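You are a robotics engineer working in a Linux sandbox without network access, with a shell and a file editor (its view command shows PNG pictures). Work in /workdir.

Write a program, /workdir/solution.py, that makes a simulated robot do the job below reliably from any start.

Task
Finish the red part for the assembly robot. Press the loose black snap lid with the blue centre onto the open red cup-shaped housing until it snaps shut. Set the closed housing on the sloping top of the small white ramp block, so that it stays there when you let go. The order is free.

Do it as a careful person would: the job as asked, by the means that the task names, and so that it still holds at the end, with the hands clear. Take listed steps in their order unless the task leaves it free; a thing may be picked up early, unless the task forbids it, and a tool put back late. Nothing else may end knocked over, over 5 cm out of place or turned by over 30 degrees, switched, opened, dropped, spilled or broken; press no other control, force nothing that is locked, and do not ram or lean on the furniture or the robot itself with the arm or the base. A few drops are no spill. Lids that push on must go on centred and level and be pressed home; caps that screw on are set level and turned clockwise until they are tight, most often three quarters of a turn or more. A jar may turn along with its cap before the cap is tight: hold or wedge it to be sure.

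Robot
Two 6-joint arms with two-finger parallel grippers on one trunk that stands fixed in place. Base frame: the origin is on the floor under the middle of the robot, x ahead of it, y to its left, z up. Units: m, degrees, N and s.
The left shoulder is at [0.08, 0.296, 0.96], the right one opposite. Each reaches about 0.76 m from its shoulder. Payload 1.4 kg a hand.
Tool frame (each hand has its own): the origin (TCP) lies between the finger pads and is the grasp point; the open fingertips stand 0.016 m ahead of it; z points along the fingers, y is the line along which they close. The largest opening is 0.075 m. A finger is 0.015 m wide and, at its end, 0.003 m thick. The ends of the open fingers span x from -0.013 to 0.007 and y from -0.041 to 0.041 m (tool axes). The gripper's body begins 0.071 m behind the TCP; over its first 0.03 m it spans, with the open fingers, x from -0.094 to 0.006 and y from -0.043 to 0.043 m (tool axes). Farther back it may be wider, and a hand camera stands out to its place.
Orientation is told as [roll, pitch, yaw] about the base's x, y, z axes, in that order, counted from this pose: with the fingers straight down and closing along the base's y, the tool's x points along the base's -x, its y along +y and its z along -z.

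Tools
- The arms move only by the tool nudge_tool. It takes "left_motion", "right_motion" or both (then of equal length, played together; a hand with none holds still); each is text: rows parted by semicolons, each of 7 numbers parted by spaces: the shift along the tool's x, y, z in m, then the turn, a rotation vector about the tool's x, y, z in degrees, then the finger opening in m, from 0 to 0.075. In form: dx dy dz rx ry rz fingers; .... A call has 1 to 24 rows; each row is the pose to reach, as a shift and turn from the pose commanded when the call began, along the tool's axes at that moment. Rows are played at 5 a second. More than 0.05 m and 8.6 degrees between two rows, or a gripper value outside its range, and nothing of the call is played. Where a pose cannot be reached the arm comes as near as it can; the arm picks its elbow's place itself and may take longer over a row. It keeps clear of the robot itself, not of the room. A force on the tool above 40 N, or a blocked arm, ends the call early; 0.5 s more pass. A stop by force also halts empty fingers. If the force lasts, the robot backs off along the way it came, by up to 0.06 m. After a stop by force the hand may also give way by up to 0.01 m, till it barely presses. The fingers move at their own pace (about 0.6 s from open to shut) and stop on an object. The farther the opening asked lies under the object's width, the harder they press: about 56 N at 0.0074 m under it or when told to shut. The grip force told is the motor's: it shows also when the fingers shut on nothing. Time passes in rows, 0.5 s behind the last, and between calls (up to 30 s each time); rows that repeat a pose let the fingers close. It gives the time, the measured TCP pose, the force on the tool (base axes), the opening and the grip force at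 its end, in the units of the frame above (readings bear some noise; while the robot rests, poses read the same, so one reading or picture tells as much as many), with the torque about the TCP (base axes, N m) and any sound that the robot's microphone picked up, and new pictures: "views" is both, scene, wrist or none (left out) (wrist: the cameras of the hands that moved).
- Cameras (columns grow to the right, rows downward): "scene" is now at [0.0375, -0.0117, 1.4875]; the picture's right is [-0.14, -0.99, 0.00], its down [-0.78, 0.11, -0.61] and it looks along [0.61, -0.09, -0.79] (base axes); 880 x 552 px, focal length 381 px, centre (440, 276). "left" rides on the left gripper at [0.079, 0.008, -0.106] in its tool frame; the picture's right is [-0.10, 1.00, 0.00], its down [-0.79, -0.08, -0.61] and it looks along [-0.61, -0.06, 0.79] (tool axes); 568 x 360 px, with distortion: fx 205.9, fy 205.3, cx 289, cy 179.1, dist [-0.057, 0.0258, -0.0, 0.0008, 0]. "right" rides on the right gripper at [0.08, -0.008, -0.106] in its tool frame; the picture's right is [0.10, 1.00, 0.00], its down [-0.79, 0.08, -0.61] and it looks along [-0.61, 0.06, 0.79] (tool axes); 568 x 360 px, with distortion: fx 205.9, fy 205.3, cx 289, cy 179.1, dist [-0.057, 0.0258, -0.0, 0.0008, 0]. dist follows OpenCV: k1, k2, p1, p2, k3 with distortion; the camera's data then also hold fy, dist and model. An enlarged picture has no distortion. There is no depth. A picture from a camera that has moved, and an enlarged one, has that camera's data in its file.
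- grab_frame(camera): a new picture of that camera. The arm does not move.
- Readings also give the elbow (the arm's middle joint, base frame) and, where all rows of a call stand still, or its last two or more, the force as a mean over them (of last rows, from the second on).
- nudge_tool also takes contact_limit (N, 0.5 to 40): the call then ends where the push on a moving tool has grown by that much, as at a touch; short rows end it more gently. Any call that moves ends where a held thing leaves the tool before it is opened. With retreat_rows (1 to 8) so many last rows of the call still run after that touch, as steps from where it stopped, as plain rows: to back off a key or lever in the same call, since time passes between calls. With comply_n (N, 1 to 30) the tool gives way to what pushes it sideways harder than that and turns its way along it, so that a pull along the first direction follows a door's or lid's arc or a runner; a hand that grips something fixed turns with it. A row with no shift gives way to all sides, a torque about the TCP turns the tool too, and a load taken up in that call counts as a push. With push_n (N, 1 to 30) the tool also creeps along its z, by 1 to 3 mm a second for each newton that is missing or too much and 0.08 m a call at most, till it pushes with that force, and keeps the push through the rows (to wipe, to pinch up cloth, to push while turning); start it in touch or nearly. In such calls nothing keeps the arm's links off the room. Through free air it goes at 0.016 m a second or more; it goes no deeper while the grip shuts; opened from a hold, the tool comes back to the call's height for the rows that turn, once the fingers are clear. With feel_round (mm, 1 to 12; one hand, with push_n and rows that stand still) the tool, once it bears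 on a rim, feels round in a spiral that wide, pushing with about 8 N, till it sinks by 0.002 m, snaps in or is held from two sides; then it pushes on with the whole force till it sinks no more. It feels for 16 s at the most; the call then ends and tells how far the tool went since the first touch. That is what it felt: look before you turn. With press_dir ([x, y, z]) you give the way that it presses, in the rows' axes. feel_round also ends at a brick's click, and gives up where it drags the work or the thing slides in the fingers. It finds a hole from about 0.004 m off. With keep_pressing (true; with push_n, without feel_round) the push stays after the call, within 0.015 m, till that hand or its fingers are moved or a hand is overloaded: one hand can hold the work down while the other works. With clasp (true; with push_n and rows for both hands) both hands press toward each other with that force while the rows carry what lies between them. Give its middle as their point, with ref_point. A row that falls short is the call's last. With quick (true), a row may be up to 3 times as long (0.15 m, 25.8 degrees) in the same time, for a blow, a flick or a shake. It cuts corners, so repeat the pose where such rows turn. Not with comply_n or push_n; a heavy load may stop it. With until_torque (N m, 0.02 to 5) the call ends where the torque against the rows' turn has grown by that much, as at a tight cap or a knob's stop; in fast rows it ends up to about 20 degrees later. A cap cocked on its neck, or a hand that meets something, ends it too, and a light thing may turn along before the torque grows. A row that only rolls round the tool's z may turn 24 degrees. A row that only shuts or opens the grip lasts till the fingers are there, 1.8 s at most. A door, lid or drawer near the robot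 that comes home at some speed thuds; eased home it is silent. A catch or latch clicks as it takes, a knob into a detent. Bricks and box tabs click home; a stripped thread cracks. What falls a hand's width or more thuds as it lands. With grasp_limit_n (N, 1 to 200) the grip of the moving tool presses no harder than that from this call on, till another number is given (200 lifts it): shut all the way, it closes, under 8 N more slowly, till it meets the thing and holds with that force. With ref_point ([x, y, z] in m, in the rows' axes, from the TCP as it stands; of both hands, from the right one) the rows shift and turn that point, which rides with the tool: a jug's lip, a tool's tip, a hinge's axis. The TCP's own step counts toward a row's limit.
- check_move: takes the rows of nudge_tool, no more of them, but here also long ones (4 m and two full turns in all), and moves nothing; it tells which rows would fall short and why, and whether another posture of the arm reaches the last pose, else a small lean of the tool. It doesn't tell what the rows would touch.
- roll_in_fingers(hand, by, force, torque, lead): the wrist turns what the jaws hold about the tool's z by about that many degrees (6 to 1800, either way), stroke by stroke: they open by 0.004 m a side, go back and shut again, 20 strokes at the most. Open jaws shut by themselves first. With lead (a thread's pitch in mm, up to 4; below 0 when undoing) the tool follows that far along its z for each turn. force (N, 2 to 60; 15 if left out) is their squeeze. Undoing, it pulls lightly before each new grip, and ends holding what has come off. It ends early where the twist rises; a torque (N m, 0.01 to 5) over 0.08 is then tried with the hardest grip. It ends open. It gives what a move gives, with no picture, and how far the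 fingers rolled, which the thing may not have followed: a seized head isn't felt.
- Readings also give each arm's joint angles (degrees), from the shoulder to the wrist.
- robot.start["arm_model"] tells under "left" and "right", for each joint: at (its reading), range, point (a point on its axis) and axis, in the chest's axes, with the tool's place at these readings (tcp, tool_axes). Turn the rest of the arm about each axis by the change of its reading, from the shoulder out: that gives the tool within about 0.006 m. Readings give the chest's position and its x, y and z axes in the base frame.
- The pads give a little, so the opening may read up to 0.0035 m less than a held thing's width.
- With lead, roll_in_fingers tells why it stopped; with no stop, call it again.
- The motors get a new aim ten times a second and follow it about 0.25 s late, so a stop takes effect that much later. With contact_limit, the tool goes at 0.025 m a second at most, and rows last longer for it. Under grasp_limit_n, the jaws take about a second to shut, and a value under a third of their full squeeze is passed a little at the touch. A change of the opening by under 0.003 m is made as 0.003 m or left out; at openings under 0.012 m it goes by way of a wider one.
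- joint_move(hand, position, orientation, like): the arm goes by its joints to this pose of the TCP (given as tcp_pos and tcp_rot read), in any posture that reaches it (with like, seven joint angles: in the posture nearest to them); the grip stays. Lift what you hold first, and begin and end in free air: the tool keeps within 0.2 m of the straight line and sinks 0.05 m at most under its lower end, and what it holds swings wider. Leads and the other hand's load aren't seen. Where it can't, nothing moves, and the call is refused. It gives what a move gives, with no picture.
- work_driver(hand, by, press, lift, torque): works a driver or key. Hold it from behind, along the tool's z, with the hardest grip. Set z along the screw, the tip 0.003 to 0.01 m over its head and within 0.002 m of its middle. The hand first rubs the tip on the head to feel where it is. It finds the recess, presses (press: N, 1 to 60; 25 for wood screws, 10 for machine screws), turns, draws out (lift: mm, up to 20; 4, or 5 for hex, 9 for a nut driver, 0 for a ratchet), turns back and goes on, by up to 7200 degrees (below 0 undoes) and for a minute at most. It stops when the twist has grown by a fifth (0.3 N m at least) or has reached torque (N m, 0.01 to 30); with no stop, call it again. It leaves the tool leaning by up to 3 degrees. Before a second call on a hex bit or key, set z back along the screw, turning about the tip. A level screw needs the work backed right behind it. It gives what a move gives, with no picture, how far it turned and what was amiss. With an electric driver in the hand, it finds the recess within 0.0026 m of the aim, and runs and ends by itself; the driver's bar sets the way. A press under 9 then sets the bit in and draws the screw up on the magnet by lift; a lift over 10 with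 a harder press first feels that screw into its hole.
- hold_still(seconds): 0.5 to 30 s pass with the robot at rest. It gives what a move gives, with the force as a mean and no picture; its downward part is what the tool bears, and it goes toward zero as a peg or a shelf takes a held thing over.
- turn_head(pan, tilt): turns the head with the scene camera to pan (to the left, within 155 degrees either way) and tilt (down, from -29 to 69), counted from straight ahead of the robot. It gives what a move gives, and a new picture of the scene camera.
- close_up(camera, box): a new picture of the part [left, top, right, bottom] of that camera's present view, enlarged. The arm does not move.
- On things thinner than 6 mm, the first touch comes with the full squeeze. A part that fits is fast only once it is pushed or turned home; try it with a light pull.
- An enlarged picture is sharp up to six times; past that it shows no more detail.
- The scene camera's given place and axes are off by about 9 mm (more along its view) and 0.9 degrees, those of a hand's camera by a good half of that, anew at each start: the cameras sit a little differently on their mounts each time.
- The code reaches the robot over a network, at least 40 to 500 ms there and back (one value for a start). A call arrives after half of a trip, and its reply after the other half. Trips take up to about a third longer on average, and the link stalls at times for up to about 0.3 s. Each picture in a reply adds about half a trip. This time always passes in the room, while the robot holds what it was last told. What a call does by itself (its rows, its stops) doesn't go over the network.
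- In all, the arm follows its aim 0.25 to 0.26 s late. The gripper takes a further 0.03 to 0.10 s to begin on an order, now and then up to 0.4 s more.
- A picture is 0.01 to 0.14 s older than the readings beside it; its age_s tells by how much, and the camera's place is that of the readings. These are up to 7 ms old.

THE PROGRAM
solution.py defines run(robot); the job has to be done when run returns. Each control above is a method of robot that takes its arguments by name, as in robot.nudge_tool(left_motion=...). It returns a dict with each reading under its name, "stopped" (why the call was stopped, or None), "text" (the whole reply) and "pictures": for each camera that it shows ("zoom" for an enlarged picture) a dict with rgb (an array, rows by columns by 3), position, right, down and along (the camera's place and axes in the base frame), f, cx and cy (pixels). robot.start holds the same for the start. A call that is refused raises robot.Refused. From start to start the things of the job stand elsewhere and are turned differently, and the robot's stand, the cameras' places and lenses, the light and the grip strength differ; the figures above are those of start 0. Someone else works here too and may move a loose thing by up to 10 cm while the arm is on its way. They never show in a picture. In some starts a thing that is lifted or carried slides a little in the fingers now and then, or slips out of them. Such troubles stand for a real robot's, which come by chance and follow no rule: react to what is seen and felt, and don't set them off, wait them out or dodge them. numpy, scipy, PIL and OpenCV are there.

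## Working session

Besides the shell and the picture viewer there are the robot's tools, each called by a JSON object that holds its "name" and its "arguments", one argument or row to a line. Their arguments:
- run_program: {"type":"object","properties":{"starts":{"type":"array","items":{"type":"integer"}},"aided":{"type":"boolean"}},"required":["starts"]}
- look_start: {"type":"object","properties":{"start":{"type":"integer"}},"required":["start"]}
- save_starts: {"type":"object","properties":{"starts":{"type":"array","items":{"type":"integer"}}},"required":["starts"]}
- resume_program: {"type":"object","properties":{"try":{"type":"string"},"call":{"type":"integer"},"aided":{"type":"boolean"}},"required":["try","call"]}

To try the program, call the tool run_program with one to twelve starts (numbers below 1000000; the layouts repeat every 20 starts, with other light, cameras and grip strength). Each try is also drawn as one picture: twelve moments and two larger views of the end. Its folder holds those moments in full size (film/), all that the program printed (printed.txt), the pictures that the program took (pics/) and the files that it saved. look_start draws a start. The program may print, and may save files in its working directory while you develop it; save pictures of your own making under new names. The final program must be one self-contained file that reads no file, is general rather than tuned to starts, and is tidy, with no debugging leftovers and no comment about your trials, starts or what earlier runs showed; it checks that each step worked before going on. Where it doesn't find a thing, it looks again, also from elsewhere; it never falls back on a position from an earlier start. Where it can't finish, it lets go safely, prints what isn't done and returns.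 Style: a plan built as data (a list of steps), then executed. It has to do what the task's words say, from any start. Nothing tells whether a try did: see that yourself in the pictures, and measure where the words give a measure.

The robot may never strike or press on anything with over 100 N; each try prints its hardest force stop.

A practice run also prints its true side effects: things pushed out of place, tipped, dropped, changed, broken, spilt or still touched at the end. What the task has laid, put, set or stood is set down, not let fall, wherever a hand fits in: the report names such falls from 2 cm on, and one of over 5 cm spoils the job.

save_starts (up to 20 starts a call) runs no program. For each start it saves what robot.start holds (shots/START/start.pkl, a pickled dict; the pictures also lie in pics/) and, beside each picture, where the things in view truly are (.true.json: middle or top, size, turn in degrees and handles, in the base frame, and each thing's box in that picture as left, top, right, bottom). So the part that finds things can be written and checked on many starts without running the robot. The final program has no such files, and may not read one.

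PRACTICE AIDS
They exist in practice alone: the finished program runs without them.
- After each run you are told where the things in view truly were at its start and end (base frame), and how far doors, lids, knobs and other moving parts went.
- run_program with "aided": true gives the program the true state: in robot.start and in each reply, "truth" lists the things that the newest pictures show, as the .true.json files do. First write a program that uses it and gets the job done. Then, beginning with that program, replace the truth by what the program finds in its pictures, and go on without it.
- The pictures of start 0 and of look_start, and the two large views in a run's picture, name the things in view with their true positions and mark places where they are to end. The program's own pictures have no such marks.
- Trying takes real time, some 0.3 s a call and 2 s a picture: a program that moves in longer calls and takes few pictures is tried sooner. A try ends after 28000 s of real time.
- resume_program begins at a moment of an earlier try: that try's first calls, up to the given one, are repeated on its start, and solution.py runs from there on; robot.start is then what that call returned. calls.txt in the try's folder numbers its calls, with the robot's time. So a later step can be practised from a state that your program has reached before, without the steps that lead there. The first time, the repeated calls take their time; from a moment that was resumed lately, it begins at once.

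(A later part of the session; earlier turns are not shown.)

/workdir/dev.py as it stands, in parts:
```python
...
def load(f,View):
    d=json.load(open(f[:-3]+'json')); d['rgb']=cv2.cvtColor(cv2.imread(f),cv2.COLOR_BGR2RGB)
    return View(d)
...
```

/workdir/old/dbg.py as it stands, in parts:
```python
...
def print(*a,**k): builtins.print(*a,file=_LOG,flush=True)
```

```bash
cd /workdir; cat hand.py; cat arm.py
```

```text
# ---------------------------------------------------------------- eyes and hands

TIP = np.array([0.0062, 0.0, 0.0155])      # midway between the corners of the fingertips, in the tool's frame
TIP_HALF_THICKNESS = 0.0013
FINE_JOINTS = [0, 1, 3]
SHOULDER = 1
WIDE, READY, SHUT = 0.075, 0.056, 0.0
LONGEST_LAG = 0.105                        # an aim farther from the tool than this counts as a blocked arm


def hand_balls(opening):
    """Centres and radii of balls that fill out the fingers and the gripper's body; the camera comes last."""
    finger = MM * np.array([(4, 14, 2), (-4, 14, 2), (3, 0, 3), (-18, 0, 3), (2, -15, 4), (-16, -15, 4),
                            (-34, -15, 4), (2, -35, 4), (-27, -35, 4), (-56, -35, 4)])
    balls = [(x, side * (opening / 2 + radius), z, radius) for x, z, radius in finger for side in (-1, 1)]
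    balls += [(x, y, -0.085, 0.015) for x in (-0.08, -0.04, 0) for y in (-0.03, 0, 0.03)]
    balls = np.array(balls + [(0.05, 0, -0.13, 0.015), (0.088, 0, -0.118, 0.026)])
    return balls[:, :3], balls[:, 3]


class Trouble(Exception):
    """A step did not work; the robot lets go, looks again and plans anew."""


class Eye:
    """A camera that finds the parts."""

    name = "scene"
    lean = 1.5

    def __init__(self, robot):
        self.robot = robot
        self.whole = View(robot.start["pictures"][self.name])

    def take(self, reply):
        return View(next(iter(reply["pictures"].values())))

    def overview(self):
        self.whole = self.take(self.robot.grab_frame(camera=self.name))

    def close_up(self, points, margin):
        pixels = self.whole.project(points)
        border = margin * self.whole.scale(points.mean(0))
        low, high = pixels.min(0) - border, pixels.max(0) + border
        size = np.clip(high - low, self.whole.size / 6, self.whole.size)
        corner = np.clip((low + high - size) / 2, 0, self.whole.size - size)
        return self.take(self.robot.close_up(camera=self.name, box=[int(v) for v in (*corner, *(corner + size))]))

    def spot(self, view, shape, guess, radius, before=(), any_turn=False):
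        """The shape's pose near the guess and how well it fits; `before` lists shapes and poses that may hide it."""
        covers = [cover(view, other.cloud, pose) for other, pose in before]
        pose, share = locate(view, shape, guess, radius, self.lean, any_turn, covers)
        DBG(view, [(shape, pose)], share, NAME.get(shape, "lid top"))
        return pose, share


class Hand(Eye):
    """An arm with its gripper and camera. `pose` is the tool's pose as read, put right by what the camera saw."""

    lean = 6.0

    def __init__(self, robot, side):
        self.name = side
        super().__init__(robot)
        self.arm = Arm(robot.start, side)
        self.lag = np.zeros(6)
        self.reply = robot.start
        self.mount = self.read().inverse() @ self.whole.pose
        self.skew = np.eye(3)
        self.knows_camera = False
        self.opening = WIDE
        self.load = self.held = None
        self.sounds = []
        self.note(robot.start)

    def read(self):
        rpy = Rotation.from_euler("xyz", self.reply[self.name + "_tcp_rot"], degrees=True)
        return Pose(self.reply[self.name + "_tcp_pos"], rpy.as_matrix() @ FINGERS_DOWN)

    def note(self, reply=None):
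        if reply:
            self.reply = reply
            self.sounds.append(str(reply.get("heard")))
        self.pose = self.read() @ Pose((0, 0, 0), self.skew)
        self.width = self.reply[self.name + "_gripper_width"]
        self.joints = np.array(self.reply[self.name + "_joint angles"])[JOINTS]
        self.whole.pose = self.pose @ self.mount

    def take(self, reply):
        if self.name + "_tcp_pos" in reply:
            self.note(reply)
        view = super().take(reply)
        view.pose = self.pose @ self.mount
        return view

    @property
    def tip(self):
        return self.pose @ TIP

    @property
    def grips(self):
        return self.opening == SHUT and 0.033 < self.width < 0.047

    def joints_for(self, goal):
        step = self.read().inverse() @ Pose(goal.p, goal.R @ self.skew.T)
        return self.arm.solve(self.arm.state(self.joints)[0] @ step, self.joints)

    def drive(self, change, stride=0.035, hold=0, loaded=False):
        """Shifts the motors' aim by these angles in one call, and keeps track of how far each joint lags."""
        before, aim = self.joints, self.joints + self.lag
        step = self.arm.state(aim)[0].inverse() @ self.arm.state(aim + change)[0]
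        spin = turn_of(step.R)
        count = int(np.clip(np.ceil(max(np.linalg.norm(step.p) / stride, np.linalg.norm(spin) / 7)), 1, 24 - hold))
        parts = [(k + 1) / count for k in range(count)] + [1.0] * hold
        rows = ";".join(" ".join(f"{v:.5f}" for v in (*step.p * part, *spin * part, self.opening)) for part in parts)
        self.note(self.robot.nudge_tool(**{self.name + "_motion": rows}))
        self.lag = aim + change - self.joints
        DBGMOVE(self, change)
        if self.reply["stopped"]:
            self.lag = np.zeros(6)
            raise Trouble(f"the {self.name} hand was stopped: {self.reply['stopped']}")
        if self.load and not self.grips:
            raise Trouble(f"the {NAME[self.load]} has left the {self.name} hand")
        if not loaded:
            moved = self.joints - before
            self.lag += 0.5 * (np.abs(moved) > 0.35) * (np.sign(moved) * FRICTION - self.lag)

    def advance(self, angles, stride=0.035, loaded=False):
        """Turns the joints by these angles, allowing for their friction; the others are left at ease."""
        way = np.sign(angles)
        self.drive(angles + way * np.maximum(FRICTION, way * self.lag) - self.lag, stride, loaded=loaded)

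    def go(self, goal, near=0.006, stride=0.035):
        """Moves straight through free air."""
        for _ in range(2):
            joints = self.joints_for(goal)
            if joints is None:
                raise Trouble(f"the {self.name} hand cannot reach its goal")
            angles = joints - self.joints
            self.advance(angles * (np.abs(angles) > LEAST_TURN), stride)
            DBGMISS(self, goal.p)
            if np.linalg.norm(goal.p - self.pose.p) < near:
                return

    def travel(self, goal, stride=0.035):
        """Moves through free air, with the fingers leaning as much farther outward as the reach needs."""
        across = np.cross(self.arm.outward(goal.p), UP)
        for lean in range(0, 45, 4):
            R = turn(across * lean) @ goal.R
            leaning = Pose(goal @ TIP - R @ TIP, R)
            if self.joints_for(leaning.shifted(self.arm.outward(goal.p) * 0.005)) is not None:
                break
        self.go(leaning, stride=stride)

    def creep(self, shift, least):
        """Shifts the fingertips finely, by one joint for each direction: base, shoulder and wrist."""
        rates = self.arm.state(self.joints)[1][:, FINE_JOINTS]
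        rates = rates[:3] + np.cross(rates[3:].T, self.tip - self.pose.p).T
        turns = np.linalg.solve(rates, shift)
        angles = np.zeros(6)
        angles[FINE_JOINTS] = np.degrees(turns) * (np.abs(turns) * np.linalg.norm(rates, axis=0) > least)
        self.advance(angles, stride=0.008)

    def sink(self, depth):
        """Lowers the hand by the shoulder alone, which keeps it from straying sideways."""
        rate = self.arm.state(self.joints)[1][2, SHOULDER]
        self.advance(np.eye(6)[SHOULDER] * np.degrees(-depth / rate), stride=0.004, loaded=depth > 0)

    def touch_down(self):
        """Lowers the load until something bears it, so that the hand sinks no farther."""
        patience = 6
        for _ in range(40):
            height = self.pose.p[2]
            self.sink(0.003)
            patience = 3 if height - self.pose.p[2] > 0.0012 else patience - 1
            if patience == 0:
                return
        raise Trouble(f"the {self.name} hand found nothing to set its load on")

    def lean_on(self, point, force):
        """Changes the push of the hand at that point by this force, and leaves its pose as it is."""
        self.drive(self.arm.lag_for(self.joints, point - self.pose.p, force), stride=0.01, hold=1, loaded=True)

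    def ease(self):
        self.drive(-self.lag, stride=0.01, loaded=True)

    def set_fingers(self, opening):
        self.opening, self.load = opening, None
        self.drive(np.zeros(6), hold=2)

    def find_fingertips(self):
        """Finds the camera's true place on the hand from where it sees the two open fingertips."""
        span = np.array([0, self.width / 2 + TIP_HALF_THICKNESS, 0])
        tips = self.pose @ np.array([TIP - span, TIP + span])
        view = self.close_up(tips, 0.02)
        scale = view.scale(tips[0])
        grid = np.dstack(np.meshgrid(*map(np.arange, view.size))).astype(float)
        grey, rays = view.rgb[..., :2].sum(2), []
        for tip in tips:
            pixel = view.project(tip)
            ahead = unit(view.project(tip + self.pose.R @ (MM, 0, 0)) - pixel)
            near = np.linalg.norm(grid - pixel, axis=2) < 0.018 * scale
            dark, light = np.percentile(grey[near], (4, 60))
            mask = near & (grey < (dark + light) / 2)
            _, labels, stats, _ = cv2.connectedComponentsWithStats(mask.astype(np.uint8))
            if light < 1.6 * dark or len(stats) < 2:
                return
            finger = grid[labels == 1 + np.argmax(stats[1:, cv2.CC_STAT_AREA])]
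            reach = finger @ ahead
            end = finger[reach > reach.max() - 0.7 * MM * scale].mean(0)
            rays.append(view.ray(end + ahead * (reach.max() - end @ ahead)) @ self.pose.R)
        ranges = np.linalg.lstsq(np.column_stack([-rays[0], rays[1]]), 2 * span, rcond=None)[0]
        seen = self.mount.p + ranges[:, None] * np.array(rays)
        error = seen.mean(0) - TIP
        DBG(view, [], 0, f"tips {(error * 1000).round(1)} {((seen[1] - seen[0] - 2 * span) * 1000).round(1)}")
        if np.linalg.norm(error) < 0.016 and np.linalg.norm(seen[1] - seen[0] - 2 * span) < 0.002:
            self.mount, self.knows_camera = self.mount.shifted(-error), True
            self.note()

    def level_by(self, seen, axis):
        """Takes the hand's true lean from a part whose axis is known; gives that part's corrected pose."""
        in_tool = self.pose.inverse() @ seen
        skew = self.read().R.T @ turn_onto(seen.axis, axis) @ self.pose.R
        if np.linalg.norm(turn_of(skew)) < 12:
            self.skew = skew
            self.note()
        return self.pose @ in_tool


# ---------------------------------------------------------------- the arms

FINGERS_DOWN = np.diag([-1.0, 1.0, -1.0])
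JOINTS = [0, 1, 3, 4, 5, 6]
STIFFNESS = np.radians([80, 80, 80, 40, 10, 10])          # N m for a degree of lag
FRICTION = np.array([0.15, 0.8, 0.55, 0.4, 0.22, 0.33])   # degrees by which a moving joint lags
LEAST_TURN = np.array([0.05, 0.15, 0.15, 0.15, 0.15, 0.15])
STRAIGHT_ELBOW = 15.0


def tool_turn(heading, tilt):
    """Fingers that close level and lean outward along the heading."""
    return turn(UP * heading) @ turn((0, -tilt, 0)) @ FINGERS_DOWN


class Arm:
    """The kinematics of an arm, from the robot's own description of it."""

    def __init__(self, start, side):
        model = start["arm_model"][side]
        self.zero, self.limits, points, self.axes = (np.array(model[key], float)[JOINTS]
                                                     for key in ("at", "range", "point", "axis"))
        self.limits += (2, -2)
        self.limits[2, 0] = STRAIGHT_ELBOW
        self.axes = unit(self.axes)
        self.points = points + start["chest position"]
        self.tool = Pose(np.add(model["tcp"], start["chest position"]),
                         Rotation.from_matrix(np.transpose(model["tool_axes"])).as_matrix())

    def state(self, joints):
        """The tool's pose, and how it shifts (m) and turns (rad) for a radian of each joint."""
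        link, points, axes = Pose((0, 0, 0)), [], []
        for point, axis, angle in zip(self.points, self.axes, joints - self.zero):
            points.append(link @ point)
            axes.append(link.R @ axis)
            R = turn(axis * angle)
            link = link @ Pose(point - R @ point, R)
        tool = link @ self.tool
        return tool, np.hstack([np.cross(axes, tool.p - np.array(points)), axes]).T

    def solve(self, goal, joints):
        """The joint angles for a pose of the tool, or None where it is out of reach."""
        for _ in range(30):
            tool, rates = self.state(joints)
            miss = np.r_[goal.p - tool.p, np.radians(turn_of(goal.R @ tool.R.T))]
            if np.linalg.norm(miss) < 5e-5:
                return joints
            step = np.degrees(np.linalg.solve(rates.T @ rates + 1e-5 * np.eye(6), rates.T @ miss))
            joints = np.clip(joints + step / max(1, np.abs(step).max() / 20), *self.limits.T)
        return None

    def lag_for(self, joints, lever, force):
        """By how much the soft joints must be aimed ahead to push with this force, at `lever` from the TCP."""
        return self.state(joints)[1].T @ np.r_[force, np.cross(lever, force)] / STIFFNESS

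    def stray(self, joints, lag):
        """How far the aim lies from the tool under that lag."""
        return np.linalg.norm(self.state(joints + lag)[0].p - self.state(joints)[0].p)

    def reach(self, point):
        return np.linalg.norm((point - self.points[0])[:2])

    def outward(self, point):
        return unit((point - self.points[0]) * (1, 1, 0))

    def heading(self, point):
        x, y, _ = self.outward(point)
        return np.degrees(np.arctan2(y, x))

    def station(self, heading, reach, tilt):
        """A pose well above the bench; the heading counts away from the other arm."""
        heading *= np.sign(self.points[0, 1])
        place = self.points[0] * (1, 1, 0) + turn(UP * heading) @ (reach, 0, BENCH_Z + 0.115)
        return Pose(place, tool_turn(heading, tilt))
```

```bash
cd /workdir; cat vis.py; cat parts.py; cat dbg.py; cat dev.py
```

```text
"""Snaps the lid onto the red housing and sets the closed housing on the ramp block.

The head camera finds the parts, a plan is made as a list of steps, and each step is steered and checked
by the hand's own camera. When a step fails, the robot lets go safely, looks again and plans anew.
"""
from collections import namedtuple

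import cv2
import numpy as np
from scipy.optimize import least_squares
from scipy.spatial import ConvexHull
from scipy.spatial.transform import Rotation

UP = np.array([0.0, 0.0, 1.0])
MM = 0.001


# ---------------------------------------------------------------- geometry

def unit(v):
    return v / (np.linalg.norm(v, axis=-1, keepdims=True) + 1e-12)


def turn(degrees):
    return cv2.Rodrigues(np.radians(np.asarray(degrees, float)))[0]


def turn_of(matrix):
    return Rotation.from_matrix(matrix).as_rotvec(degrees=True)


def angle_between(a, b):
    return np.degrees(np.arctan2(np.linalg.norm(np.cross(a, b)), a @ b))


def turn_onto(a, b):
    """The smallest rotation that takes direction a to direction b."""
    axis = np.cross(a, b)
    return turn(axis / (np.linalg.norm(axis) + 1e-12) * angle_between(a, b))


class Pose:
    def __init__(self, p, R=None):
        self.p = np.array(p, float)
        self.R = np.eye(3) if R is None else np.array(R, float)

    def __matmul__(self, other):
        if isinstance(other, Pose):
            return Pose(self.p + self.R @ other.p, self.R @ other.R)
        return np.asarray(other) @ self.R.T + self.p

    def inverse(self):
        return Pose(-self.R.T @ self.p, self.R.T)

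    def shifted(self, by):
        return Pose(self.p + by, self.R)

    def toward(self, other, part):
        return Pose(self.p + part * (other.p - self.p), turn(part * turn_of(other.R @ self.R.T)) @ self.R)

    @property
    def axis(self):
        return self.R[:, 2]


# ---------------------------------------------------------------- finding shapes in pictures

class View:
    """A picture together with its camera."""

    def __init__(self, picture):
        self.rgb = cv2.GaussianBlur(np.asarray(picture["rgb"], np.float32), (0, 0), 0.8)
        axes = np.column_stack([picture[k] for k in ("right", "down", "along")])
        self.pose = Pose(picture["position"], Rotation.from_matrix(axes).as_matrix())
        self.focal = np.array([picture["f"], picture.get("fy", picture["f"])], float)
        self.centre = np.array([picture["cx"], picture["cy"]], float) - 0.5
        self.radial = np.asarray(picture.get("dist", (0, 0)), float)[:2]
        self.size = np.array(self.rgb.shape[1::-1])

    def stretch(self, xy):
        r2 = np.minimum((xy ** 2).sum(-1, keepdims=True), 4.0)
        return 1 + self.radial[0] * r2 + self.radial[1] * r2 ** 2

    def project(self, points):
        local = (points - self.pose.p) @ self.pose.R
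        xy = local[..., :2] / np.maximum(local[..., 2:], MM)
        return xy * self.stretch(xy) * self.focal + self.centre

    def ray(self, pixel):
        xy = bent = (np.asarray(pixel, float) - self.centre) / self.focal
        for _ in range(8):
            xy = bent / self.stretch(xy)
        return unit(np.append(xy, np.ones_like(xy[..., :1]), -1)) @ self.pose.R.T

    def at_height(self, pixel, z):
        ray = self.ray(pixel)
        return self.pose.p + ray * (z - self.pose.p[2]) / min(ray[2], -0.01)

    def scale(self, point):
        """Pixels for a metre at that point."""
        return self.focal[0] / max((point - self.pose.p) @ self.pose.axis, 0.01)

    def shows(self, pixels, margin=0):
        return ((pixels >= margin) & (pixels <= self.size - 1 - margin)).all(-1)

    def sample(self, pixels):
        x, y = np.moveaxis(pixels.astype(np.float32), -1, 0)
        return cv2.remap(self.rgb, x, y, cv2.INTER_LINEAR, borderMode=cv2.BORDER_REPLICATE)


def feature(name, rgb):
    """How red, blue or pale (less like wood) a colour is; "shade" and "any" give channels that may go either way."""
    r, g, b = np.moveaxis(rgb, -1, 0)
    if name == "red":
        return (r - g) / (r + g + 20)
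    if name == "blue":
        return (b - r) / (b + r + 60)
    if name == "pale":
        return np.log((b + 12) / (r + 12))
    shade = np.log(r + g + 40)
    return shade[..., None] if name == "shade" else np.stack([shade, 1.5 * feature("pale", rgb)], -1)


def rings(*profile):
    """Points of a turned piece, from (radius, height) pairs in mm."""
    a = np.linspace(0, 2 * np.pi, 120, endpoint=False)
    return MM * np.vstack([np.c_[r * np.cos(a), r * np.sin(a), np.full_like(a, h)] for r, h in profile])


def outline(view, pose, cloud, count):
    """Evenly spread points on the outline of a convex piece, their outward normals, and the outline."""
    pixels = view.project(pose @ cloud)
    a = cv2.convexHull(pixels.astype(np.float32), returnPoints=False).ravel()
    b = np.roll(a, -1)
    steps = pixels[b] - pixels[a]
    lengths = np.linalg.norm(steps, axis=1) + 1e-9
    ends = np.cumsum(lengths)
    along = (np.arange(count) + 0.5) * ends[-1] / count
    k = np.searchsorted(ends, along)
    rest = ((ends[k] - along) / lengths[k])[:, None]
    normals = steps[k, ::-1] * (1, -1) / lengths[k, None]
    return cloud[a[k]] * rest + cloud[b[k]] * (1 - rest), normals, pixels[a].astype(np.float32)


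def cover(view, cloud, pose):
    return cv2.convexHull(view.project(pose @ cloud).astype(np.float32))


def within(polygon, pixels, margin=0.0):
    return np.array([cv2.pointPolygonTest(polygon, (float(u), float(v)), True) > -margin
                     for u, v in pixels], bool)


class Turned:
    """A turned part: convex pieces, each with the picture feature that falls off at its outline."""

    freedom = np.array([1, 1, 0])

    def __init__(self, *pieces, mark=None, above=-1.0):
        self.pieces, self.mark, self.above = pieces, mark, above * MM
        self.cloud = np.vstack([cloud for _, cloud, _ in pieces])
        self.hull = ConvexHull(self.cloud).equations

    def edges(self, view, pose):
        lines = [outline(view, pose, cloud, count) for _, cloud, count in self.pieces]
        for (kind, _, _), line in zip(self.pieces, lines):
            points, normals, _ = line
            keep = points[:, 2] > self.above
            for other in lines:
                if other is not line:
                    keep &= ~within(other[2], view.project(pose @ points), 1.0)
            yield kind, points[keep], normals[keep]
        if self.mark is not None:
            yield "blue", *outline(view, pose, self.mark, 100)[:2]


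class Block:
    """A flat-sided part made of convex pieces, each given by its edges (pairs of corners in mm)."""

    freedom = np.array([1, 1, 1])

    def __init__(self, *pieces):
        pieces = [MM * np.array(piece, float) for piece in pieces]
        self.corners = [piece.reshape(-1, 3) for piece in pieces]
        self.faces = [ConvexHull(corners).equations for corners in self.corners]
        self.cloud = np.vstack(pieces).reshape(-1, 3)
        self.hull = ConvexHull(self.cloud).equations
        points, tangents = [], []
        for a, b in np.vstack(pieces):
            count = int(np.linalg.norm(b - a) / (2.5 * MM))
            points += [a + (b - a) * (n + 0.5) / count for n in range(count)]
            tangents += [unit(b - a)] * count
        self.points, self.tangents = np.array(points), np.array(tangents)

    def edges(self, view, pose):
        toward = unit(pose.inverse() @ view.pose.p - self.points)
        seen = np.ones(len(self.points), bool)
        for faces in self.faces:
            depth = -(self.points @ faces[:, :3].T + faces[:, 3]) - 0.3 * MM
            rate = toward @ faces[:, :3].T
            reached = depth / np.where(rate == 0, 1e-9, rate)
            enters = np.where(rate < 0, reached, 0).max(1).clip(0)
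            leaves = np.where(rate >= 0, reached, np.inf).min(1)
            seen &= enters >= leaves
        points = self.points[seen]
        pixels = view.project(pose @ points)
        steps = view.project(pose @ (points + self.tangents[seen] * MM)) - pixels
        normals = unit(steps[:, ::-1] * (1, -1))
        outlines = [cover(view, corners, pose) for corners in self.corners]
        ahead, behind = (~np.any([within(polygon, pixels + normals * way * view.scale(pose.p) * 0.1 * MM)
                                  for polygon in outlines], axis=0) for way in (1, -1))
        rim = ahead | behind
        yield "pale", points[rim], np.where(ahead[:, None], normals, -normals)[rim]
        yield "shade", points[~rim], normals[~rim]


def find_edges(view, kind, pixels, normals, reach):
    """For each point the offset along its normal to the best edge nearby, and that edge's strength."""
    offsets = np.arange(-reach - 4, reach + 5.0)
    line = pixels[:, None] + offsets[:, None] * normals[:, None]
    tangents = (normals[:, ::-1] * (1, -1))[:, None]
    colours = np.mean([view.sample(line + k * tangents) for k in (-2, 0, 2)], axis=0)
    change = np.linalg.norm(colours[:, :-2] - colours[:, 2:], axis=2)
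    level = feature(kind, colours)
    drop = level[:, :-2] - level[:, 2:]
    if drop.ndim == 3:
        drop = np.linalg.norm(drop, axis=2)
    offsets, rows = offsets[1:-1], np.arange(len(pixels))
    nearness = (1 - 0.5 * (offsets / reach) ** 2) * (np.abs(offsets) <= reach)
    rough = np.clip(np.argmax(np.sqrt(np.maximum(drop, 0) * change) * nearness, axis=1), 3, len(offsets) - 4)
    best = rough + np.argmax([change[rows, rough + k] for k in range(-2, 3)], axis=0) - 2
    before, peak, after = (change[rows, best + k] for k in (-1, 0, 1))
    fine = 0.5 * (before - after) / np.minimum(before - 2 * peak + after, -1e-9)
    return offsets[best] + np.clip(fine, -1, 1), drop[rows, rough] * (peak >= np.maximum(before, after))


EDGE_STRENGTH = {"red": 0.05, "blue": 0.025, "pale": 0.02, "shade": 0.03, "any": 0.03}


def fit(view, shape, guess, lean=5.0, reaches=(3, 2, 1.2, 0.8, 0.8), covers=()):
    """Moves the shape's edges onto the picture's. Gives the pose and the share of edges found."""
    pose, share = guess, 0.0
    leeway = 0.05 * np.linalg.norm(guess.p - view.pose.p)
    for reach_mm in reaches:
        scale = view.scale(pose.p) * MM
        reach = int(np.clip(round(reach_mm * scale), 3, 45))
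        found = []
        for kind, points, normals in shape.edges(view, pose):
            pixels = view.project(pose @ points)
            keep = view.shows(pixels, 4)
            for polygon in covers:
                keep &= ~within(polygon, pixels, scale)
            if keep.any():
                offsets, strength = find_edges(view, kind, pixels[keep], normals[keep], reach)
                found.append((points[keep], normals[keep], offsets, strength / EDGE_STRENGTH[kind]))
        if sum(len(f[0]) for f in found) < 30:
            return pose, 0.0
        points, normals, offsets, strength = (np.concatenate(column) for column in zip(*found))
        targets = view.project(pose @ points) + normals * offsets[:, None]
        weights = np.clip(strength - 0.5, 0, 1)
        spread = max(0.6, reach / 6)
        start = pose

        def moved(x):
            return Pose(start.p + x[:3] * MM, start.R @ turn(x[3:] * shape.freedom))

        def misses(x):
            return ((view.project(moved(x) @ points) - targets) * normals).sum(1)

        def residuals(x):
            off = misses(x) / spread
            robust = np.sign(off) * np.sqrt(np.log1p(off ** 2))
            pose = moved(x)
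            return np.r_[0.5 * weights * robust, (pose.axis - guess.axis) / np.radians(lean), x[5] / 20,
                         (pose.p - guess.p) / leeway]

        x = least_squares(residuals, np.zeros(6), method="lm", max_nfev=200).x
        pose = moved(x)
        share = np.mean((np.abs(misses(x)) < max(1.5, 0.4 * scale)) & (strength > 1))
    return pose, share


def search(view, shape, guesses, radius, keep=3):
    """Slides each guess across the picture and gives the placings whose edges match best."""
    shrink = min(1.0, 1 / (view.scale(guesses[0].p) * MM))
    small = cv2.resize(view.rgb, None, fx=shrink, fy=shrink, interpolation=cv2.INTER_AREA)
    half = int(radius * view.scale(guesses[0].p) * shrink) + 1
    maps, results = {}, []

    def edge_map(kind, sector):
        if (kind, sector) not in maps:
            level = feature(kind, small)
            dx, dy = (cv2.Sobel(level, cv2.CV_32F, *order).reshape(level.shape) / 8 for order in ((1, 0), (0, 1)))
            c, s = np.cos(sector * np.pi / 8), np.sin(sector * np.pi / 8)
            across, along = -(dx * c + dy * s), np.abs(dy * c - dx * s)
            if level.ndim == 3:
                across, along = np.linalg.norm(across, axis=2), np.linalg.norm(along, axis=2)
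            match = np.clip((across - along) / (1.5 * EDGE_STRENGTH[kind]), 0, 1).astype(np.float32)
            maps[kind, sector] = np.pad(cv2.GaussianBlur(match, (0, 0), 1.0), 2 * half)
        return maps[kind, sector]

    for guess in guesses:
        total, count = np.zeros((2 * half + 1,) * 2, np.float32), 0
        for kind, points, normals in shape.edges(view, guess):
            cells = np.rint((view.project(guess @ points) + 0.5) * shrink - 0.5).astype(int) + half
            sectors = np.rint(np.arctan2(normals[:, 1], normals[:, 0]) * 8 / np.pi).astype(int) % 16
            count += len(points)
            for (u, v), sector in zip(cells, sectors):
                window = edge_map(kind, sector)[v:v + 2 * half + 1, u:u + 2 * half + 1]
                if min(u, v) >= 0 and window.shape == total.shape:
                    total += window
        _, score, _, best = cv2.minMaxLoc(total)
        middle = guess @ shape.cloud.mean(0)
        ray = view.ray(view.project(middle) + (np.array(best) - half) / shrink)
        there = view.pose.p + ray * ((middle - view.pose.p) @ view.pose.axis) / (ray @ view.pose.axis)
        results.append((score / max(count, 1), guess.shifted(there - middle)))
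    return [pose for _, pose in sorted(results, key=lambda result: -result[0])[:keep]]


# ---------------------------------------------------------------- the parts (mm, origin under the middle)

BENCH_Z = 0.92
RAMP_SLOPE = 22.0


def ramp_top(x):
    return 21.4 - x * np.tan(np.radians(RAMP_SLOPE))


def ramp_shape():
    def across(x, z, end=24.8):
        return (x, -24.8, z), (x, end, z)

    def along(y, above):
        return (-27, y, ramp_top(-27) + above), (27, y, ramp_top(27) + above)

    def uprights(corners, low, high):
        return [((x, y, low(x)), (x, y, high(x))) for x, y in corners]

    corners = [(a * x, b * y) for x, y in ((31, 24.8), (29.8, 26)) for a in (-1, 1) for b in (-1, 1)]
    wedge = [across(31, 0), across(-31, 0), ((-29.8, 26, 0), (29.8, 26, 0)), ((-29.8, -26, 0), (29.8, -26, 0)),
             across(-31, 31.2), across(-28.8, ramp_top(-28.8)), across(27.2, ramp_top(27.2), 23.6),
             along(-26, -1.1), along(-24.9, 0), along(23.6, 0),
             *uprights(corners, lambda x: 0, lambda x: ramp_top(x) - 2.7)]
    lip = [across(31, 13.5), across(27.9, 14.7, 23.6),
           *uprights([(x, y) for x in (27.2, 31) for y in (-24.8, 24.8)], lambda x: 8, lambda x: 9)]
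    rail = [along(26, 2.6), along(23.7, 2.4),
            *uprights([(x, y) for x in (-27, 27) for y in (23.6, 26)], lambda x: ramp_top(x) - 2, ramp_top)]
    return Block(wedge, lip, rail)


def lid_shapes(height):
    disc = rings((20, height + 4.15), (20, height + 9.27), (19.44, height + 10))
    return ("any", disc, 140), rings((9.0, height + 10.3))


LID_HOME = 21.8
FLANGE = ("red", rings((22.6, 0), (22.6, 2.8)), 140)
(DISC, CENTRE), (SHUT_DISC, SHUT_CENTRE) = lid_shapes(0), lid_shapes(LID_HOME)
HOUSING = Turned(FLANGE, ("red", rings((19.72, 2.8), (19.87, 24.3), (17.75, 26.57)), 140))
CLOSED = Turned(FLANGE, ("red", rings((19.72, 2.8), (19.87, 24.3)), 140), SHUT_DISC, mark=SHUT_CENTRE)
LID = Turned(DISC, mark=CENTRE)
LID_TOP = Turned(DISC, mark=CENTRE, above=4.5)
RAMP = ramp_shape()
SPOT = "spot"

NAME = {HOUSING: "housing", CLOSED: "closed housing", LID: "lid", RAMP: "ramp", SPOT: "free spot"}
SURE_FIT = {HOUSING: 0.85, CLOSED: 0.8, LID: 0.8, LID_TOP: 0.8, RAMP: 0.8}
GOOD_FIT = {HOUSING: 0.6, CLOSED: 0.6, LID: 0.6, RAMP: 0.5}
FAIR_FIT = 0.4
PATCH = {HOUSING: ("red", 0.013, 300, 3500), CLOSED: ("red", 0.008, 200, 3500),      # colour, height, mm²
         LID: ("blue", 0.01, 40, 500), RAMP: ("pale", 0.02, 700, 6500)}
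ABOVE_WOOD = {"red": 0.22, "blue": 0.33, "pale": 0.16}


def colours_at(view, points):
    pixels = view.project(points)
    pixels = np.rint(pixels[view.shows(pixels)]).astype(int)
    return view.rgb[pixels[:, 1], pixels[:, 0]]


def wood_colour(view):
    samples = colours_at(view, np.array([(x, y, BENCH_Z) for x in np.linspace(0.4, 0.65, 12)
                                         for y in np.linspace(-0.25, 0.3, 24)]))
    if len(samples) < 10:
        samples = view.rgb.reshape(-1, 3)
    return np.median(samples[samples.sum(1) >= np.median(samples.sum(1))], axis=0)


def unlike_wood(kind, colours, wood):
    return feature(kind, colours) > feature(kind, wood) + ABOVE_WOOD[kind]


def patches(view, shape):
    """Places on the bench where a patch of the part's colour and rough size shows."""
    kind, height, least, most = PATCH[shape]
    wood = wood_colour(view)
    mask = unlike_wood(kind, view.rgb, wood)
    if shape is RAMP:
        mask &= view.rgb.sum(2) > 0.6 * wood.sum()
    _, _, stats, middles = cv2.connectedComponentsWithStats(mask.astype(np.uint8))
    found = []
    for area, middle in zip(stats[1:, cv2.CC_STAT_AREA], middles[1:]):
        place = view.at_height(middle, BENCH_Z + height)
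        if least < area / (view.scale(place) * MM) ** 2 < most and 0.25 < place[0] < 0.73 and abs(place[1]) < 0.55:
            found.append(Pose(place - UP * height))
    return sorted(found, key=lambda pose: np.linalg.norm(pose.p[:2] - (0.48, 0.05)))


def bare_places(view):
    """Places on the near part of the bench with nothing but wood around them."""
    wood, disc = wood_colour(view), rings(*((radius, 0) for radius in range(10, 61, 10)))
    for x in np.arange(0.38, 0.55, 0.02):
        for y in np.arange(-0.26, 0.27, 0.02):
            place = Pose((x, y, BENCH_Z))
            colours = colours_at(view, place @ disc)
            taken = unlike_wood("red", colours, wood) | unlike_wood("pale", colours, wood)
            if len(colours) == len(disc) and taken.mean() < 0.02:
                yield place


def locate(view, shape, guess, radius, lean, any_turn=False, covers=()):
    """The part's pose near the guess and the share of its edges that were found."""
    fits = [] if any_turn else [fit(view, shape, guess, lean, covers=covers)]
    if fits and fits[0][1] >= SURE_FIT[shape]:
        return fits[0]
    sight = guess.p - view.pose.p
    depths = (0,) if np.linalg.norm(sight) > 0.4 else (-0.016, -0.008, 0, 0.008, 0.016)
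    yaws = range(0, 360, 8) if any_turn else (-5, 0, 5) if shape is RAMP else (0,)
    guesses = [Pose(guess.p + unit(sight) * depth, guess.R @ turn(UP * yaw)) for depth in depths for yaw in yaws]
    starts = search(view, shape, guesses, radius, keep=4 if shape is RAMP else 2)
    fits += [fit(view, shape, start, lean, covers=covers) for start in starts]
    return max(fits, key=lambda result: result[1])


np.set_printoptions(precision=4,suppress=True,linewidth=200)
DBGN=[0]
_LOG=open('log.txt','w')
_TAG=['']
def DBGSAY(*a,end=None):
    if end: _TAG[0]=a[0]; return
    if a[0]=='SIGHT' and _TAG[0]: a=(_TAG[0],)+a[1:]; _TAG[0]=''
    print(*a,file=_LOG,flush=True)
def DBG(view,items,share=None,tag=''):
    im=cv2.cvtColor((255*(np.clip(view.rgb,0,255)/255)**0.7).astype(np.uint8),cv2.COLOR_RGB2BGR)
    for shape,pose in items:
        if pose is None: continue
        for f,pts,n in shape.edges(view,pose):
            for u,v in view.project(pose@pts):
                if abs(u)<1e4 and abs(v)<1e4: cv2.circle(im,(int(round(u)),int(round(v))),1,(0,255,0),-1)
    DBGN[0]+=1
    cv2.putText(im,f'{DBGN[0]} {tag} {np.round(share,2) if share is not None else ""}',(4,34),0,0.6,(0,255,255),2)
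    cv2.imwrite(f'dbg_{DBGN[0]:03d}.jpg',im)
    DBGSAY(f'   pic {DBGN[0]} {tag}',*[f'{pose.p} lean {turn_of(turn_onto(UP,pose.axis))[:2].round(1)}' for _,pose in items if pose is not None],'share',np.round(share,2) if share is not None else '')
def DBGMOVE(h,change):
    r=h.reply
    extra={k:v for k,v in r.items() if not k.startswith(('left_','right_','chest','head','text','truth','pictures')) and k!='t' and v is not None and 'allow' not in k}
    DBGSAY(f'   {h.name[0]} t{r["t"]} at',(h.pose.p*1000).round(1),'q',h.joints,'lag',h.lag.round(2),'F',r.get(h.name+'_mean force',r[h.name+'_wrist_force']),'w',h.width,r[h.name+'_grip_force'],extra or '')
def DBGMISS(h,p):
    a=np.radians(h.arm.heading(p)); d=(h.pose.p-p)*1000
    DBGSAY('      miss r,t,z',np.round([d[0]*np.cos(a)+d[1]*np.sin(a),-d[0]*np.sin(a)+d[1]*np.cos(a),d[2]],1))
def DBGSIGHT(job,h,onto,tag='SIGHT'):
    load=h.pose@h.held; seat=job.seat(onto); d=turn(-UP*h.arm.heading(seat.p))@(load.p-seat.p)*1000
    g=h.held.inverse()
    DBGSAY(tag,NAME[onto],'rtz',d.round(2),'ang',round(angle_between(load.axis,seat.axis),1),'tip in part',((g@TIP)*1000).round(1),'g',round(angle_between(-g.axis,UP),1),'skew',turn_of(h.skew).round(1))
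def DBGSIGHT2(job,h,onto,tag):
    keep=h.skew,dict(job.places),h.held
    DBGSAY(tag,end=' ')
    try: job.sight(h,onto)
    except Trouble: DBGSAY('SIGHT failed')
    if tag!='AFTER': h.skew,job.places,h.held=keep; h.note()
import pickle
_FITS=open('fits.pkl','wb')
_vi=View.__init__
def _view(self,picture): _vi(self,picture); self.call=int(np.asarray(picture['rgb'],np.int64).sum())
View.__init__=_view
_locate=locate
def locate(view,shape,guess,radius,lean,any_turn=False,covers=()):
    r=_locate(view,shape,guess,radius,lean,any_turn,covers)
    pickle.dump(dict(n=DBGN[0]+1,call=view.call,cam=(view.pose.p,view.pose.R),shape=NAME.get(shape,'lid top'),guess=(guess.p,guess.R),radius=radius,lean=lean,any_turn=any_turn,covers=covers,pose=(r[0].p,r[0].R),share=r[1]),_FITS); _FITS.flush()
    return r
import json, cv2, numpy as np, glob
from grid import grid
np.set_printoptions(precision=4,suppress=True,linewidth=200)
def load(f,View):
    d=json.load(open(f[:-3]+'json')); d['rgb']=cv2.cvtColor(cv2.imread(f),cv2.COLOR_BGR2RGB)
    return View(d)
def draw(view,items,crop=None,up=1,gamma=0.7):
    im=cv2.cvtColor((255*(view.rgb/255)**gamma).astype(np.uint8),cv2.COLOR_RGB2BGR)
    im=cv2.resize(im,None,fx=up,fy=up,interpolation=cv2.INTER_CUBIC)
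    allp=[]
    for shape,pose in items:
        for f,pts,n in shape.edges(view,pose):
            uv=(view.project(pose@pts)+0.5)*up-0.5; allp.append(uv)
            for u,v in uv:
                if abs(u)<1e4 and abs(v)<1e4: cv2.circle(im,(int(round(u)),int(round(v))),1,(0,255,0),-1)
    if crop:
        a=np.vstack(allp); c=((a.min(0)+a.max(0))/2).astype(int)
        im=cv2.getRectSubPix(im,crop,(float(c[0]),float(c[1])))
    return im
def fits(run,View,Pose,shape=None):
    """yields (record, view) for the recorded fits of a run"""
    import pickle
    idx={int(cv2.imread(f).astype(np.int64).sum()):f for f in glob.glob(run+'/pics/*zoom.png')}
    fh=open(run+'/fits.pkl','rb')
    while True:
        try: r=pickle.load(fh)
        except EOFError: return
        if (shape is None or r['shape'] in shape) and r['call'] in idx:
            v=load(idx[r['call']],View); v.pose=Pose(*r['cam']); r['guess']=Pose(*r['guess']); r['pose']=Pose(*r['pose'])
            yield r,v
```

```bash
cd /workdir; ls runs | tail -20; for s in 0 15 5; do echo == $s; grep -E '^(PLAN|STEP|TROUBLE|PUSH|ONRAMP|AFTER)' runs/018_start$s/log.txt | cut -c1-220; done
```

```text
015_start24
015_start44
015_start64
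015_start84
016_start24
016_start44
016_start64
016_start84
017_start10
017_start13
017_start18
017_start7
018_start0
018_start14
018_start15
018_start16
018_start2
018_start3
018_start5
018_start9
== 0
PLAN [('pick', 'right', 'lid', 'housing'), ('press_home', 'right', 'lid', 'housing'), ('park', 'right', None, None), ('pick', 'left', 'closed housing', 'ramp'), ('set_on_ramp', 'left', 'closed housing', 'ramp')]
STEP pick right lid housing
STEP press_home right lid housing
PUSH 20.0 True
AFTER housing rtz [ 0.66  0.03 -0.02] ang 0.7 tip in part [0.6 0.2 4.8] g 27.0 skew [ 3.5 -3.1 -2. ]
STEP park right None None
STEP pick left closed housing ramp
STEP set_on_ramp left closed housing ramp
TROUBLE the ramp is hard to reach
PLAN [('pick', 'left', 'closed housing', 'ramp'), ('set_on_ramp', 'left', 'closed housing', 'ramp')]
STEP pick left closed housing ramp
STEP set_on_ramp left closed housing ramp
TROUBLE the ramp is hard to reach
PLAN [('pick', 'left', 'closed housing', 'ramp'), ('set_on_ramp', 'left', 'closed housing', 'ramp')]
STEP pick left closed housing ramp
STEP set_on_ramp left closed housing ramp
TROUBLE the ramp is hard to reach
PLAN [('pick', 'left', 'closed housing', 'ramp'), ('set_on_ramp', 'left', 'closed housing', 'ramp')]
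STEP pick left closed housing ramp
STEP set_on_ramp left closed housing ramp
TROUBLE the ramp is hard to reach
PLAN [('pick', 'left', 'closed housing', 'ramp'), ('set_on_ramp', 'left', 'closed housing', 'ramp')]
STEP pick left closed housing ramp
STEP set_on_ramp left closed housing ramp
ONRAMP [ 3.   2.1 -0.6]
PLAN []
== 15
PLAN [('pick', 'left', 'housing', 'free spot'), ('set_down', 'left', 'housing', 'free spot'), ('park', 'left', None, None), ('pick', 'right', 'lid', 'housing'), ('press_home', 'right', 'lid', 'housing'), ('park', 'right'
STEP pick left housing free spot
TROUBLE the housing is not where it was
TROUBLE the parts are out of reach
TROUBLE the parts are out of reach
TROUBLE the parts are out of reach
TROUBLE the parts are out of reach
TROUBLE the parts are out of reach
TROUBLE the parts are out of reach
TROUBLE the parts are out of reach
TROUBLE the parts are out of reach
TROUBLE the parts are out of reach
== 5
PLAN [('pick', 'right', 'lid', 'housing'), ('press_home', 'right', 'lid', 'housing'), ('park', 'right', None, None), ('pick', 'left', 'closed housing', 'ramp'), ('set_on_ramp', 'left', 'closed housing', 'ramp')]
STEP pick right lid housing
STEP press_home right lid housing
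PUSH 22.0 False
PUSH 20.0 True
AFTER housing rtz [ 0.55 -0.01  0.03] ang 0.8 tip in part [ 0.1 -0.1  5.4] g 27.7 skew [-0.3 -3.4  0.2]
STEP park right None None
STEP pick left closed housing ramp
STEP set_on_ramp left closed housing ramp
TROUBLE the ramp is not where it was
PLAN [('pick', 'right', 'closed housing', 'ramp'), ('set_on_ramp', 'right', 'closed housing', 'ramp')]
STEP pick right closed housing ramp
STEP set_on_ramp right closed housing ramp
ONRAMP [ 4.4 -0.7  1.7]
PLAN []
```

```bash
cd /workdir; grep -vE '^   [lr] t|miss r' runs/018_start0/log.txt | cut -c1-200 | sed -n '1,200p' | grep -nE 'ramp|STEP|TROUBLE' | head -70; ls runs/018_start0 | grep -v dbg_; cat runs/018_start0/printed.txt; for s in 0 15 17; do python3 - <<EOF
import json,glob
f=sorted(glob.glob('/workdir/shots/$s/pics/*scene*.true.json'))
d=json.load(open(f[0]))
print($s, json.dumps(d)[:900])
EOF
done
```

```text
1:   pic 1 ramp [0.5848 0.0938 0.8963] lean [0.5 1. ] share 0.86
2:   pic 2 ramp [ 0.6371 -0.2515  0.9431] lean [0.6 2.1] share 0.35
5:PLAN [('pick', 'right', 'lid', 'housing'), ('press_home', 'right', 'lid', 'housing'), ('park', 'right', None, None), ('pick', 'left', 'closed housing', 'ramp'), ('set_on_ramp', 'left', 'closed housing
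6:STEP pick right lid housing
27:STEP press_home right lid housing
69:STEP park right None None
70:STEP pick left closed housing ramp
87:STEP set_on_ramp left closed housing ramp
90:   pic 57 ramp [0.5834 0.0855 0.9163] lean [-0.3 -0.8] share 0.81
91:TROUBLE the ramp is hard to reach
96:   pic 62 ramp [0.585  0.0939 0.8961] lean [0.5 0.9] share 0.86
97:   pic 63 ramp [ 0.6523 -0.2654  0.9273] lean [1.7 0.9] share 0.24
99:PLAN [('pick', 'left', 'closed housing', 'ramp'), ('set_on_ramp', 'left', 'closed housing', 'ramp')]
100:STEP pick left closed housing ramp
110:STEP set_on_ramp left closed housing ramp
113:   pic 73 ramp [0.5806 0.0826 0.9155] lean [-0.9 -0.5] share 0.79
114:TROUBLE the ramp is hard to reach
119:   pic 78 ramp [0.5844 0.0938 0.8967] lean [0.4 1. ] share 0.87
120:   pic 79 ramp [ 0.6626 -0.2864  0.9485] lean [-1.5 -0.5] share 0.34
122:PLAN [('pick', 'left', 'closed housing', 'ramp'), ('set_on_ramp', 'left', 'closed housing', 'ramp')]
123:STEP pick left closed housing ramp
129:STEP set_on_ramp left closed housing ramp
132:   pic 87 ramp [0.5819 0.0849 0.9154] lean [-0.5 -0.3] share 0.81
133:TROUBLE the ramp is hard to reach
138:   pic 92 ramp [0.5848 0.0938 0.8964] lean [0.4 1. ] share 0.86
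139:   pic 93 ramp [ 0.6884 -0.2843  0.8943] lean [0.2 0.5] share 0.25
141:PLAN [('pick', 'left', 'closed housing', 'ramp'), ('set_on_ramp', 'left', 'closed housing', 'ramp')]
142:STEP pick left closed housing ramp
150:STEP set_on_ramp left closed housing ramp
153:   pic 102 ramp [0.5801 0.0825 0.9156] lean [-0.9 -0.3] share 0.81
154:TROUBLE the ramp is hard to reach
159:   pic 107 ramp [0.5844 0.0938 0.8967] lean [0.4 1. ] share 0.86
160:   pic 108 ramp [ 0.6679 -0.2753  0.9121] lean [-0.   1.3] share 0.25
162:PLAN [('pick', 'left', 'closed housing', 'ramp'), ('set_on_ramp', 'left', 'closed housing', 'ramp')]
163:STEP pick left closed housing ramp
169:STEP set_on_ramp left closed housing ramp
172:   pic 116 ramp [0.5823 0.0844 0.9153] lean [-0.6 -0.2] share 0.82
174:   pic 118 ramp [0.5819 0.086  0.9157] lean [ 0.3 -0.1] share 0.88
175:SIGHT ramp rtz [ 2.52 -0.59 20.1 ] ang 4.3 tip in part [-1.   0.3  9.3] g 39.4 skew [ 0.8 -0.3 -2.3]
177:   pic 120 ramp [0.5812 0.0856 0.9164] lean [-0.2  0. ] share 0.91
178:SIGHT ramp rtz [-0.1  -0.12  9.33] ang 0.3 tip in part [-0.8  0.2  9.3] g 39.3 skew [ 0.7 -0.2 -2.2]
180:   pic 122 ramp [0.5813 0.0848 0.9151] lean [-0.   0.2] share 0.91
181:SIGHT ramp rtz [ 0.07 -0.23  0.8 ] ang 0.6 tip in part [-0.7  0.2  9.3] g 39.4 skew [ 0.6 -0.3 -2.1]
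184:   pic 124 ramp [0.585  0.0935 0.897 ] lean [0.6 0.9] share 0.65
185:   pic 125 ramp [ 0.6704 -0.2764  0.9097] lean [0.8 0.8] share 0.26
186:   pic 126 ramp [0.5853 0.0936 0.8967] lean [0.6 0.8] share 0.67
calls.txt
film
film.png
fits.pkl
log.txt
pics
printed.txt
solution.py
Trying again: the ramp is hard to reach.
Trying again: the ramp is hard to reach.
Trying again: the ramp is hard to reach.
Trying again: the ramp is hard to reach.
Done: the lid is snapped shut and the housing stands on the ramp.
0 {"time_s": 0.0, "things": [{"name": "flanged housing", "centre": [0.514, -0.045, 0.932], "size": [0.046, 0.046, 0.025], "yaw": 53.0, "tilt": 0, "foot_top_z": [0.92, 0.945], "box": [408, 250, 431, 275]}, {"name": "steep ramp block", "centre": [0.576, 0.085, 0.938], "size": [0.062, 0.052, 0.036], "yaw": 52.0, "tilt": 0, "foot_top_z": [0.92, 0.956], "box": [333, 233, 373, 264]}, {"name": "snap lid", "centre": [0.55, -0.111, 0.925], "size": [0.04, 0.04, 0.01], "yaw": 0.0, "tilt": 0, "foot_top_z": [0.92, 0.93], "box": [439, 239, 459, 255]}, {"name": "card box", "centre": [0.695, 0.288, 0.95], "size": [0.12, 0.1, 0.06], "yaw": 21.0, "tilt": 0, "foot_top_z": [0.92, 0.98], "box": [220, 176, 290, 244]}, {"name": "workpiece", "centre": [0.715, -0.281, 0.936], "size": [0.04, 0.04, 0.025], "yaw": 120.0, "tilt": 0, "foot_top_z": [0.924, 0.949], "box": [500, 177, 519, 193]}, {"name": "blue kit tray", 
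15 {"time_s": 0.0, "things": [{"name": "flanged housing", "centre": [0.508, 0.031, 0.932], "size": [0.046, 0.046, 0.025], "yaw": -104.0, "tilt": 0, "foot_top_z": [0.92, 0.945], "box": [478, 218, 506, 248]}, {"name": "steep ramp block", "centre": [0.559, 0.201, 0.938], "size": [0.062, 0.052, 0.036], "yaw": -14.0, "tilt": 0, "foot_top_z": [0.92, 0.956], "box": [378, 180, 422, 217]}, {"name": "bench scale tare button", "centre": [0.594, -0.531, 0.939], "handles": [[0.594, -0.531, 0.941]], "moves": "slides", "axis": [0.0, 0.0, -1.0], "now": -0.0, "shut_open": [0.0, 0.002], "box": [845, 238, 858, 247]}, {"name": "card box", "centre": [0.645, 0.438, 0.95], "size": [0.12, 0.1, 0.06], "yaw": 21.0, "tilt": 0, "foot_top_z": [0.92, 0.98], "box": [255, 104, 320, 174]}, {"name": "snap lid", "centre": [0.5, -0.081, 0.925], "size": [0.04, 0.04, 0.01], "yaw": 0.0, "tilt": 0, "foot_top_z": [0.92, 0.93], "bo
17 {"time_s": 0.0, "things": [{"name": "flanged housing", "centre": [0.502, -0.059, 0.932], "size": [0.046, 0.046, 0.025], "yaw": 82.0, "tilt": 0, "foot_top_z": [0.92, 0.945], "box": [538, 215, 562, 239]}, {"name": "steep ramp block", "centre": [0.52, 0.049, 0.938], "size": [0.062, 0.052, 0.036], "yaw": 23.0, "tilt": 0, "foot_top_z": [0.92, 0.956], "box": [487, 196, 518, 223]}, {"name": "card box", "centre": [0.645, 0.238, 0.95], "size": [0.12, 0.1, 0.06], "yaw": 21.0, "tilt": 0, "foot_top_z": [0.92, 0.98], "box": [416, 117, 461, 173]}, {"name": "bench scale tare button", "centre": [0.594, -0.585, 0.939], "handles": [[0.594, -0.585, 0.941]], "moves": "slides", "axis": [0.0, 0.0, -1.0], "now": -0.0, "shut_open": [0.0, 0.002], "box": [825, 254, 837, 262]}, {"name": "fixture board", "centre": [0.669, 0.474, 0.923], "size": [0.374, 0.222, 0.006], "yaw": 0.0, "tilt": 0, "foot_top_z": [0.92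, 0.92
```

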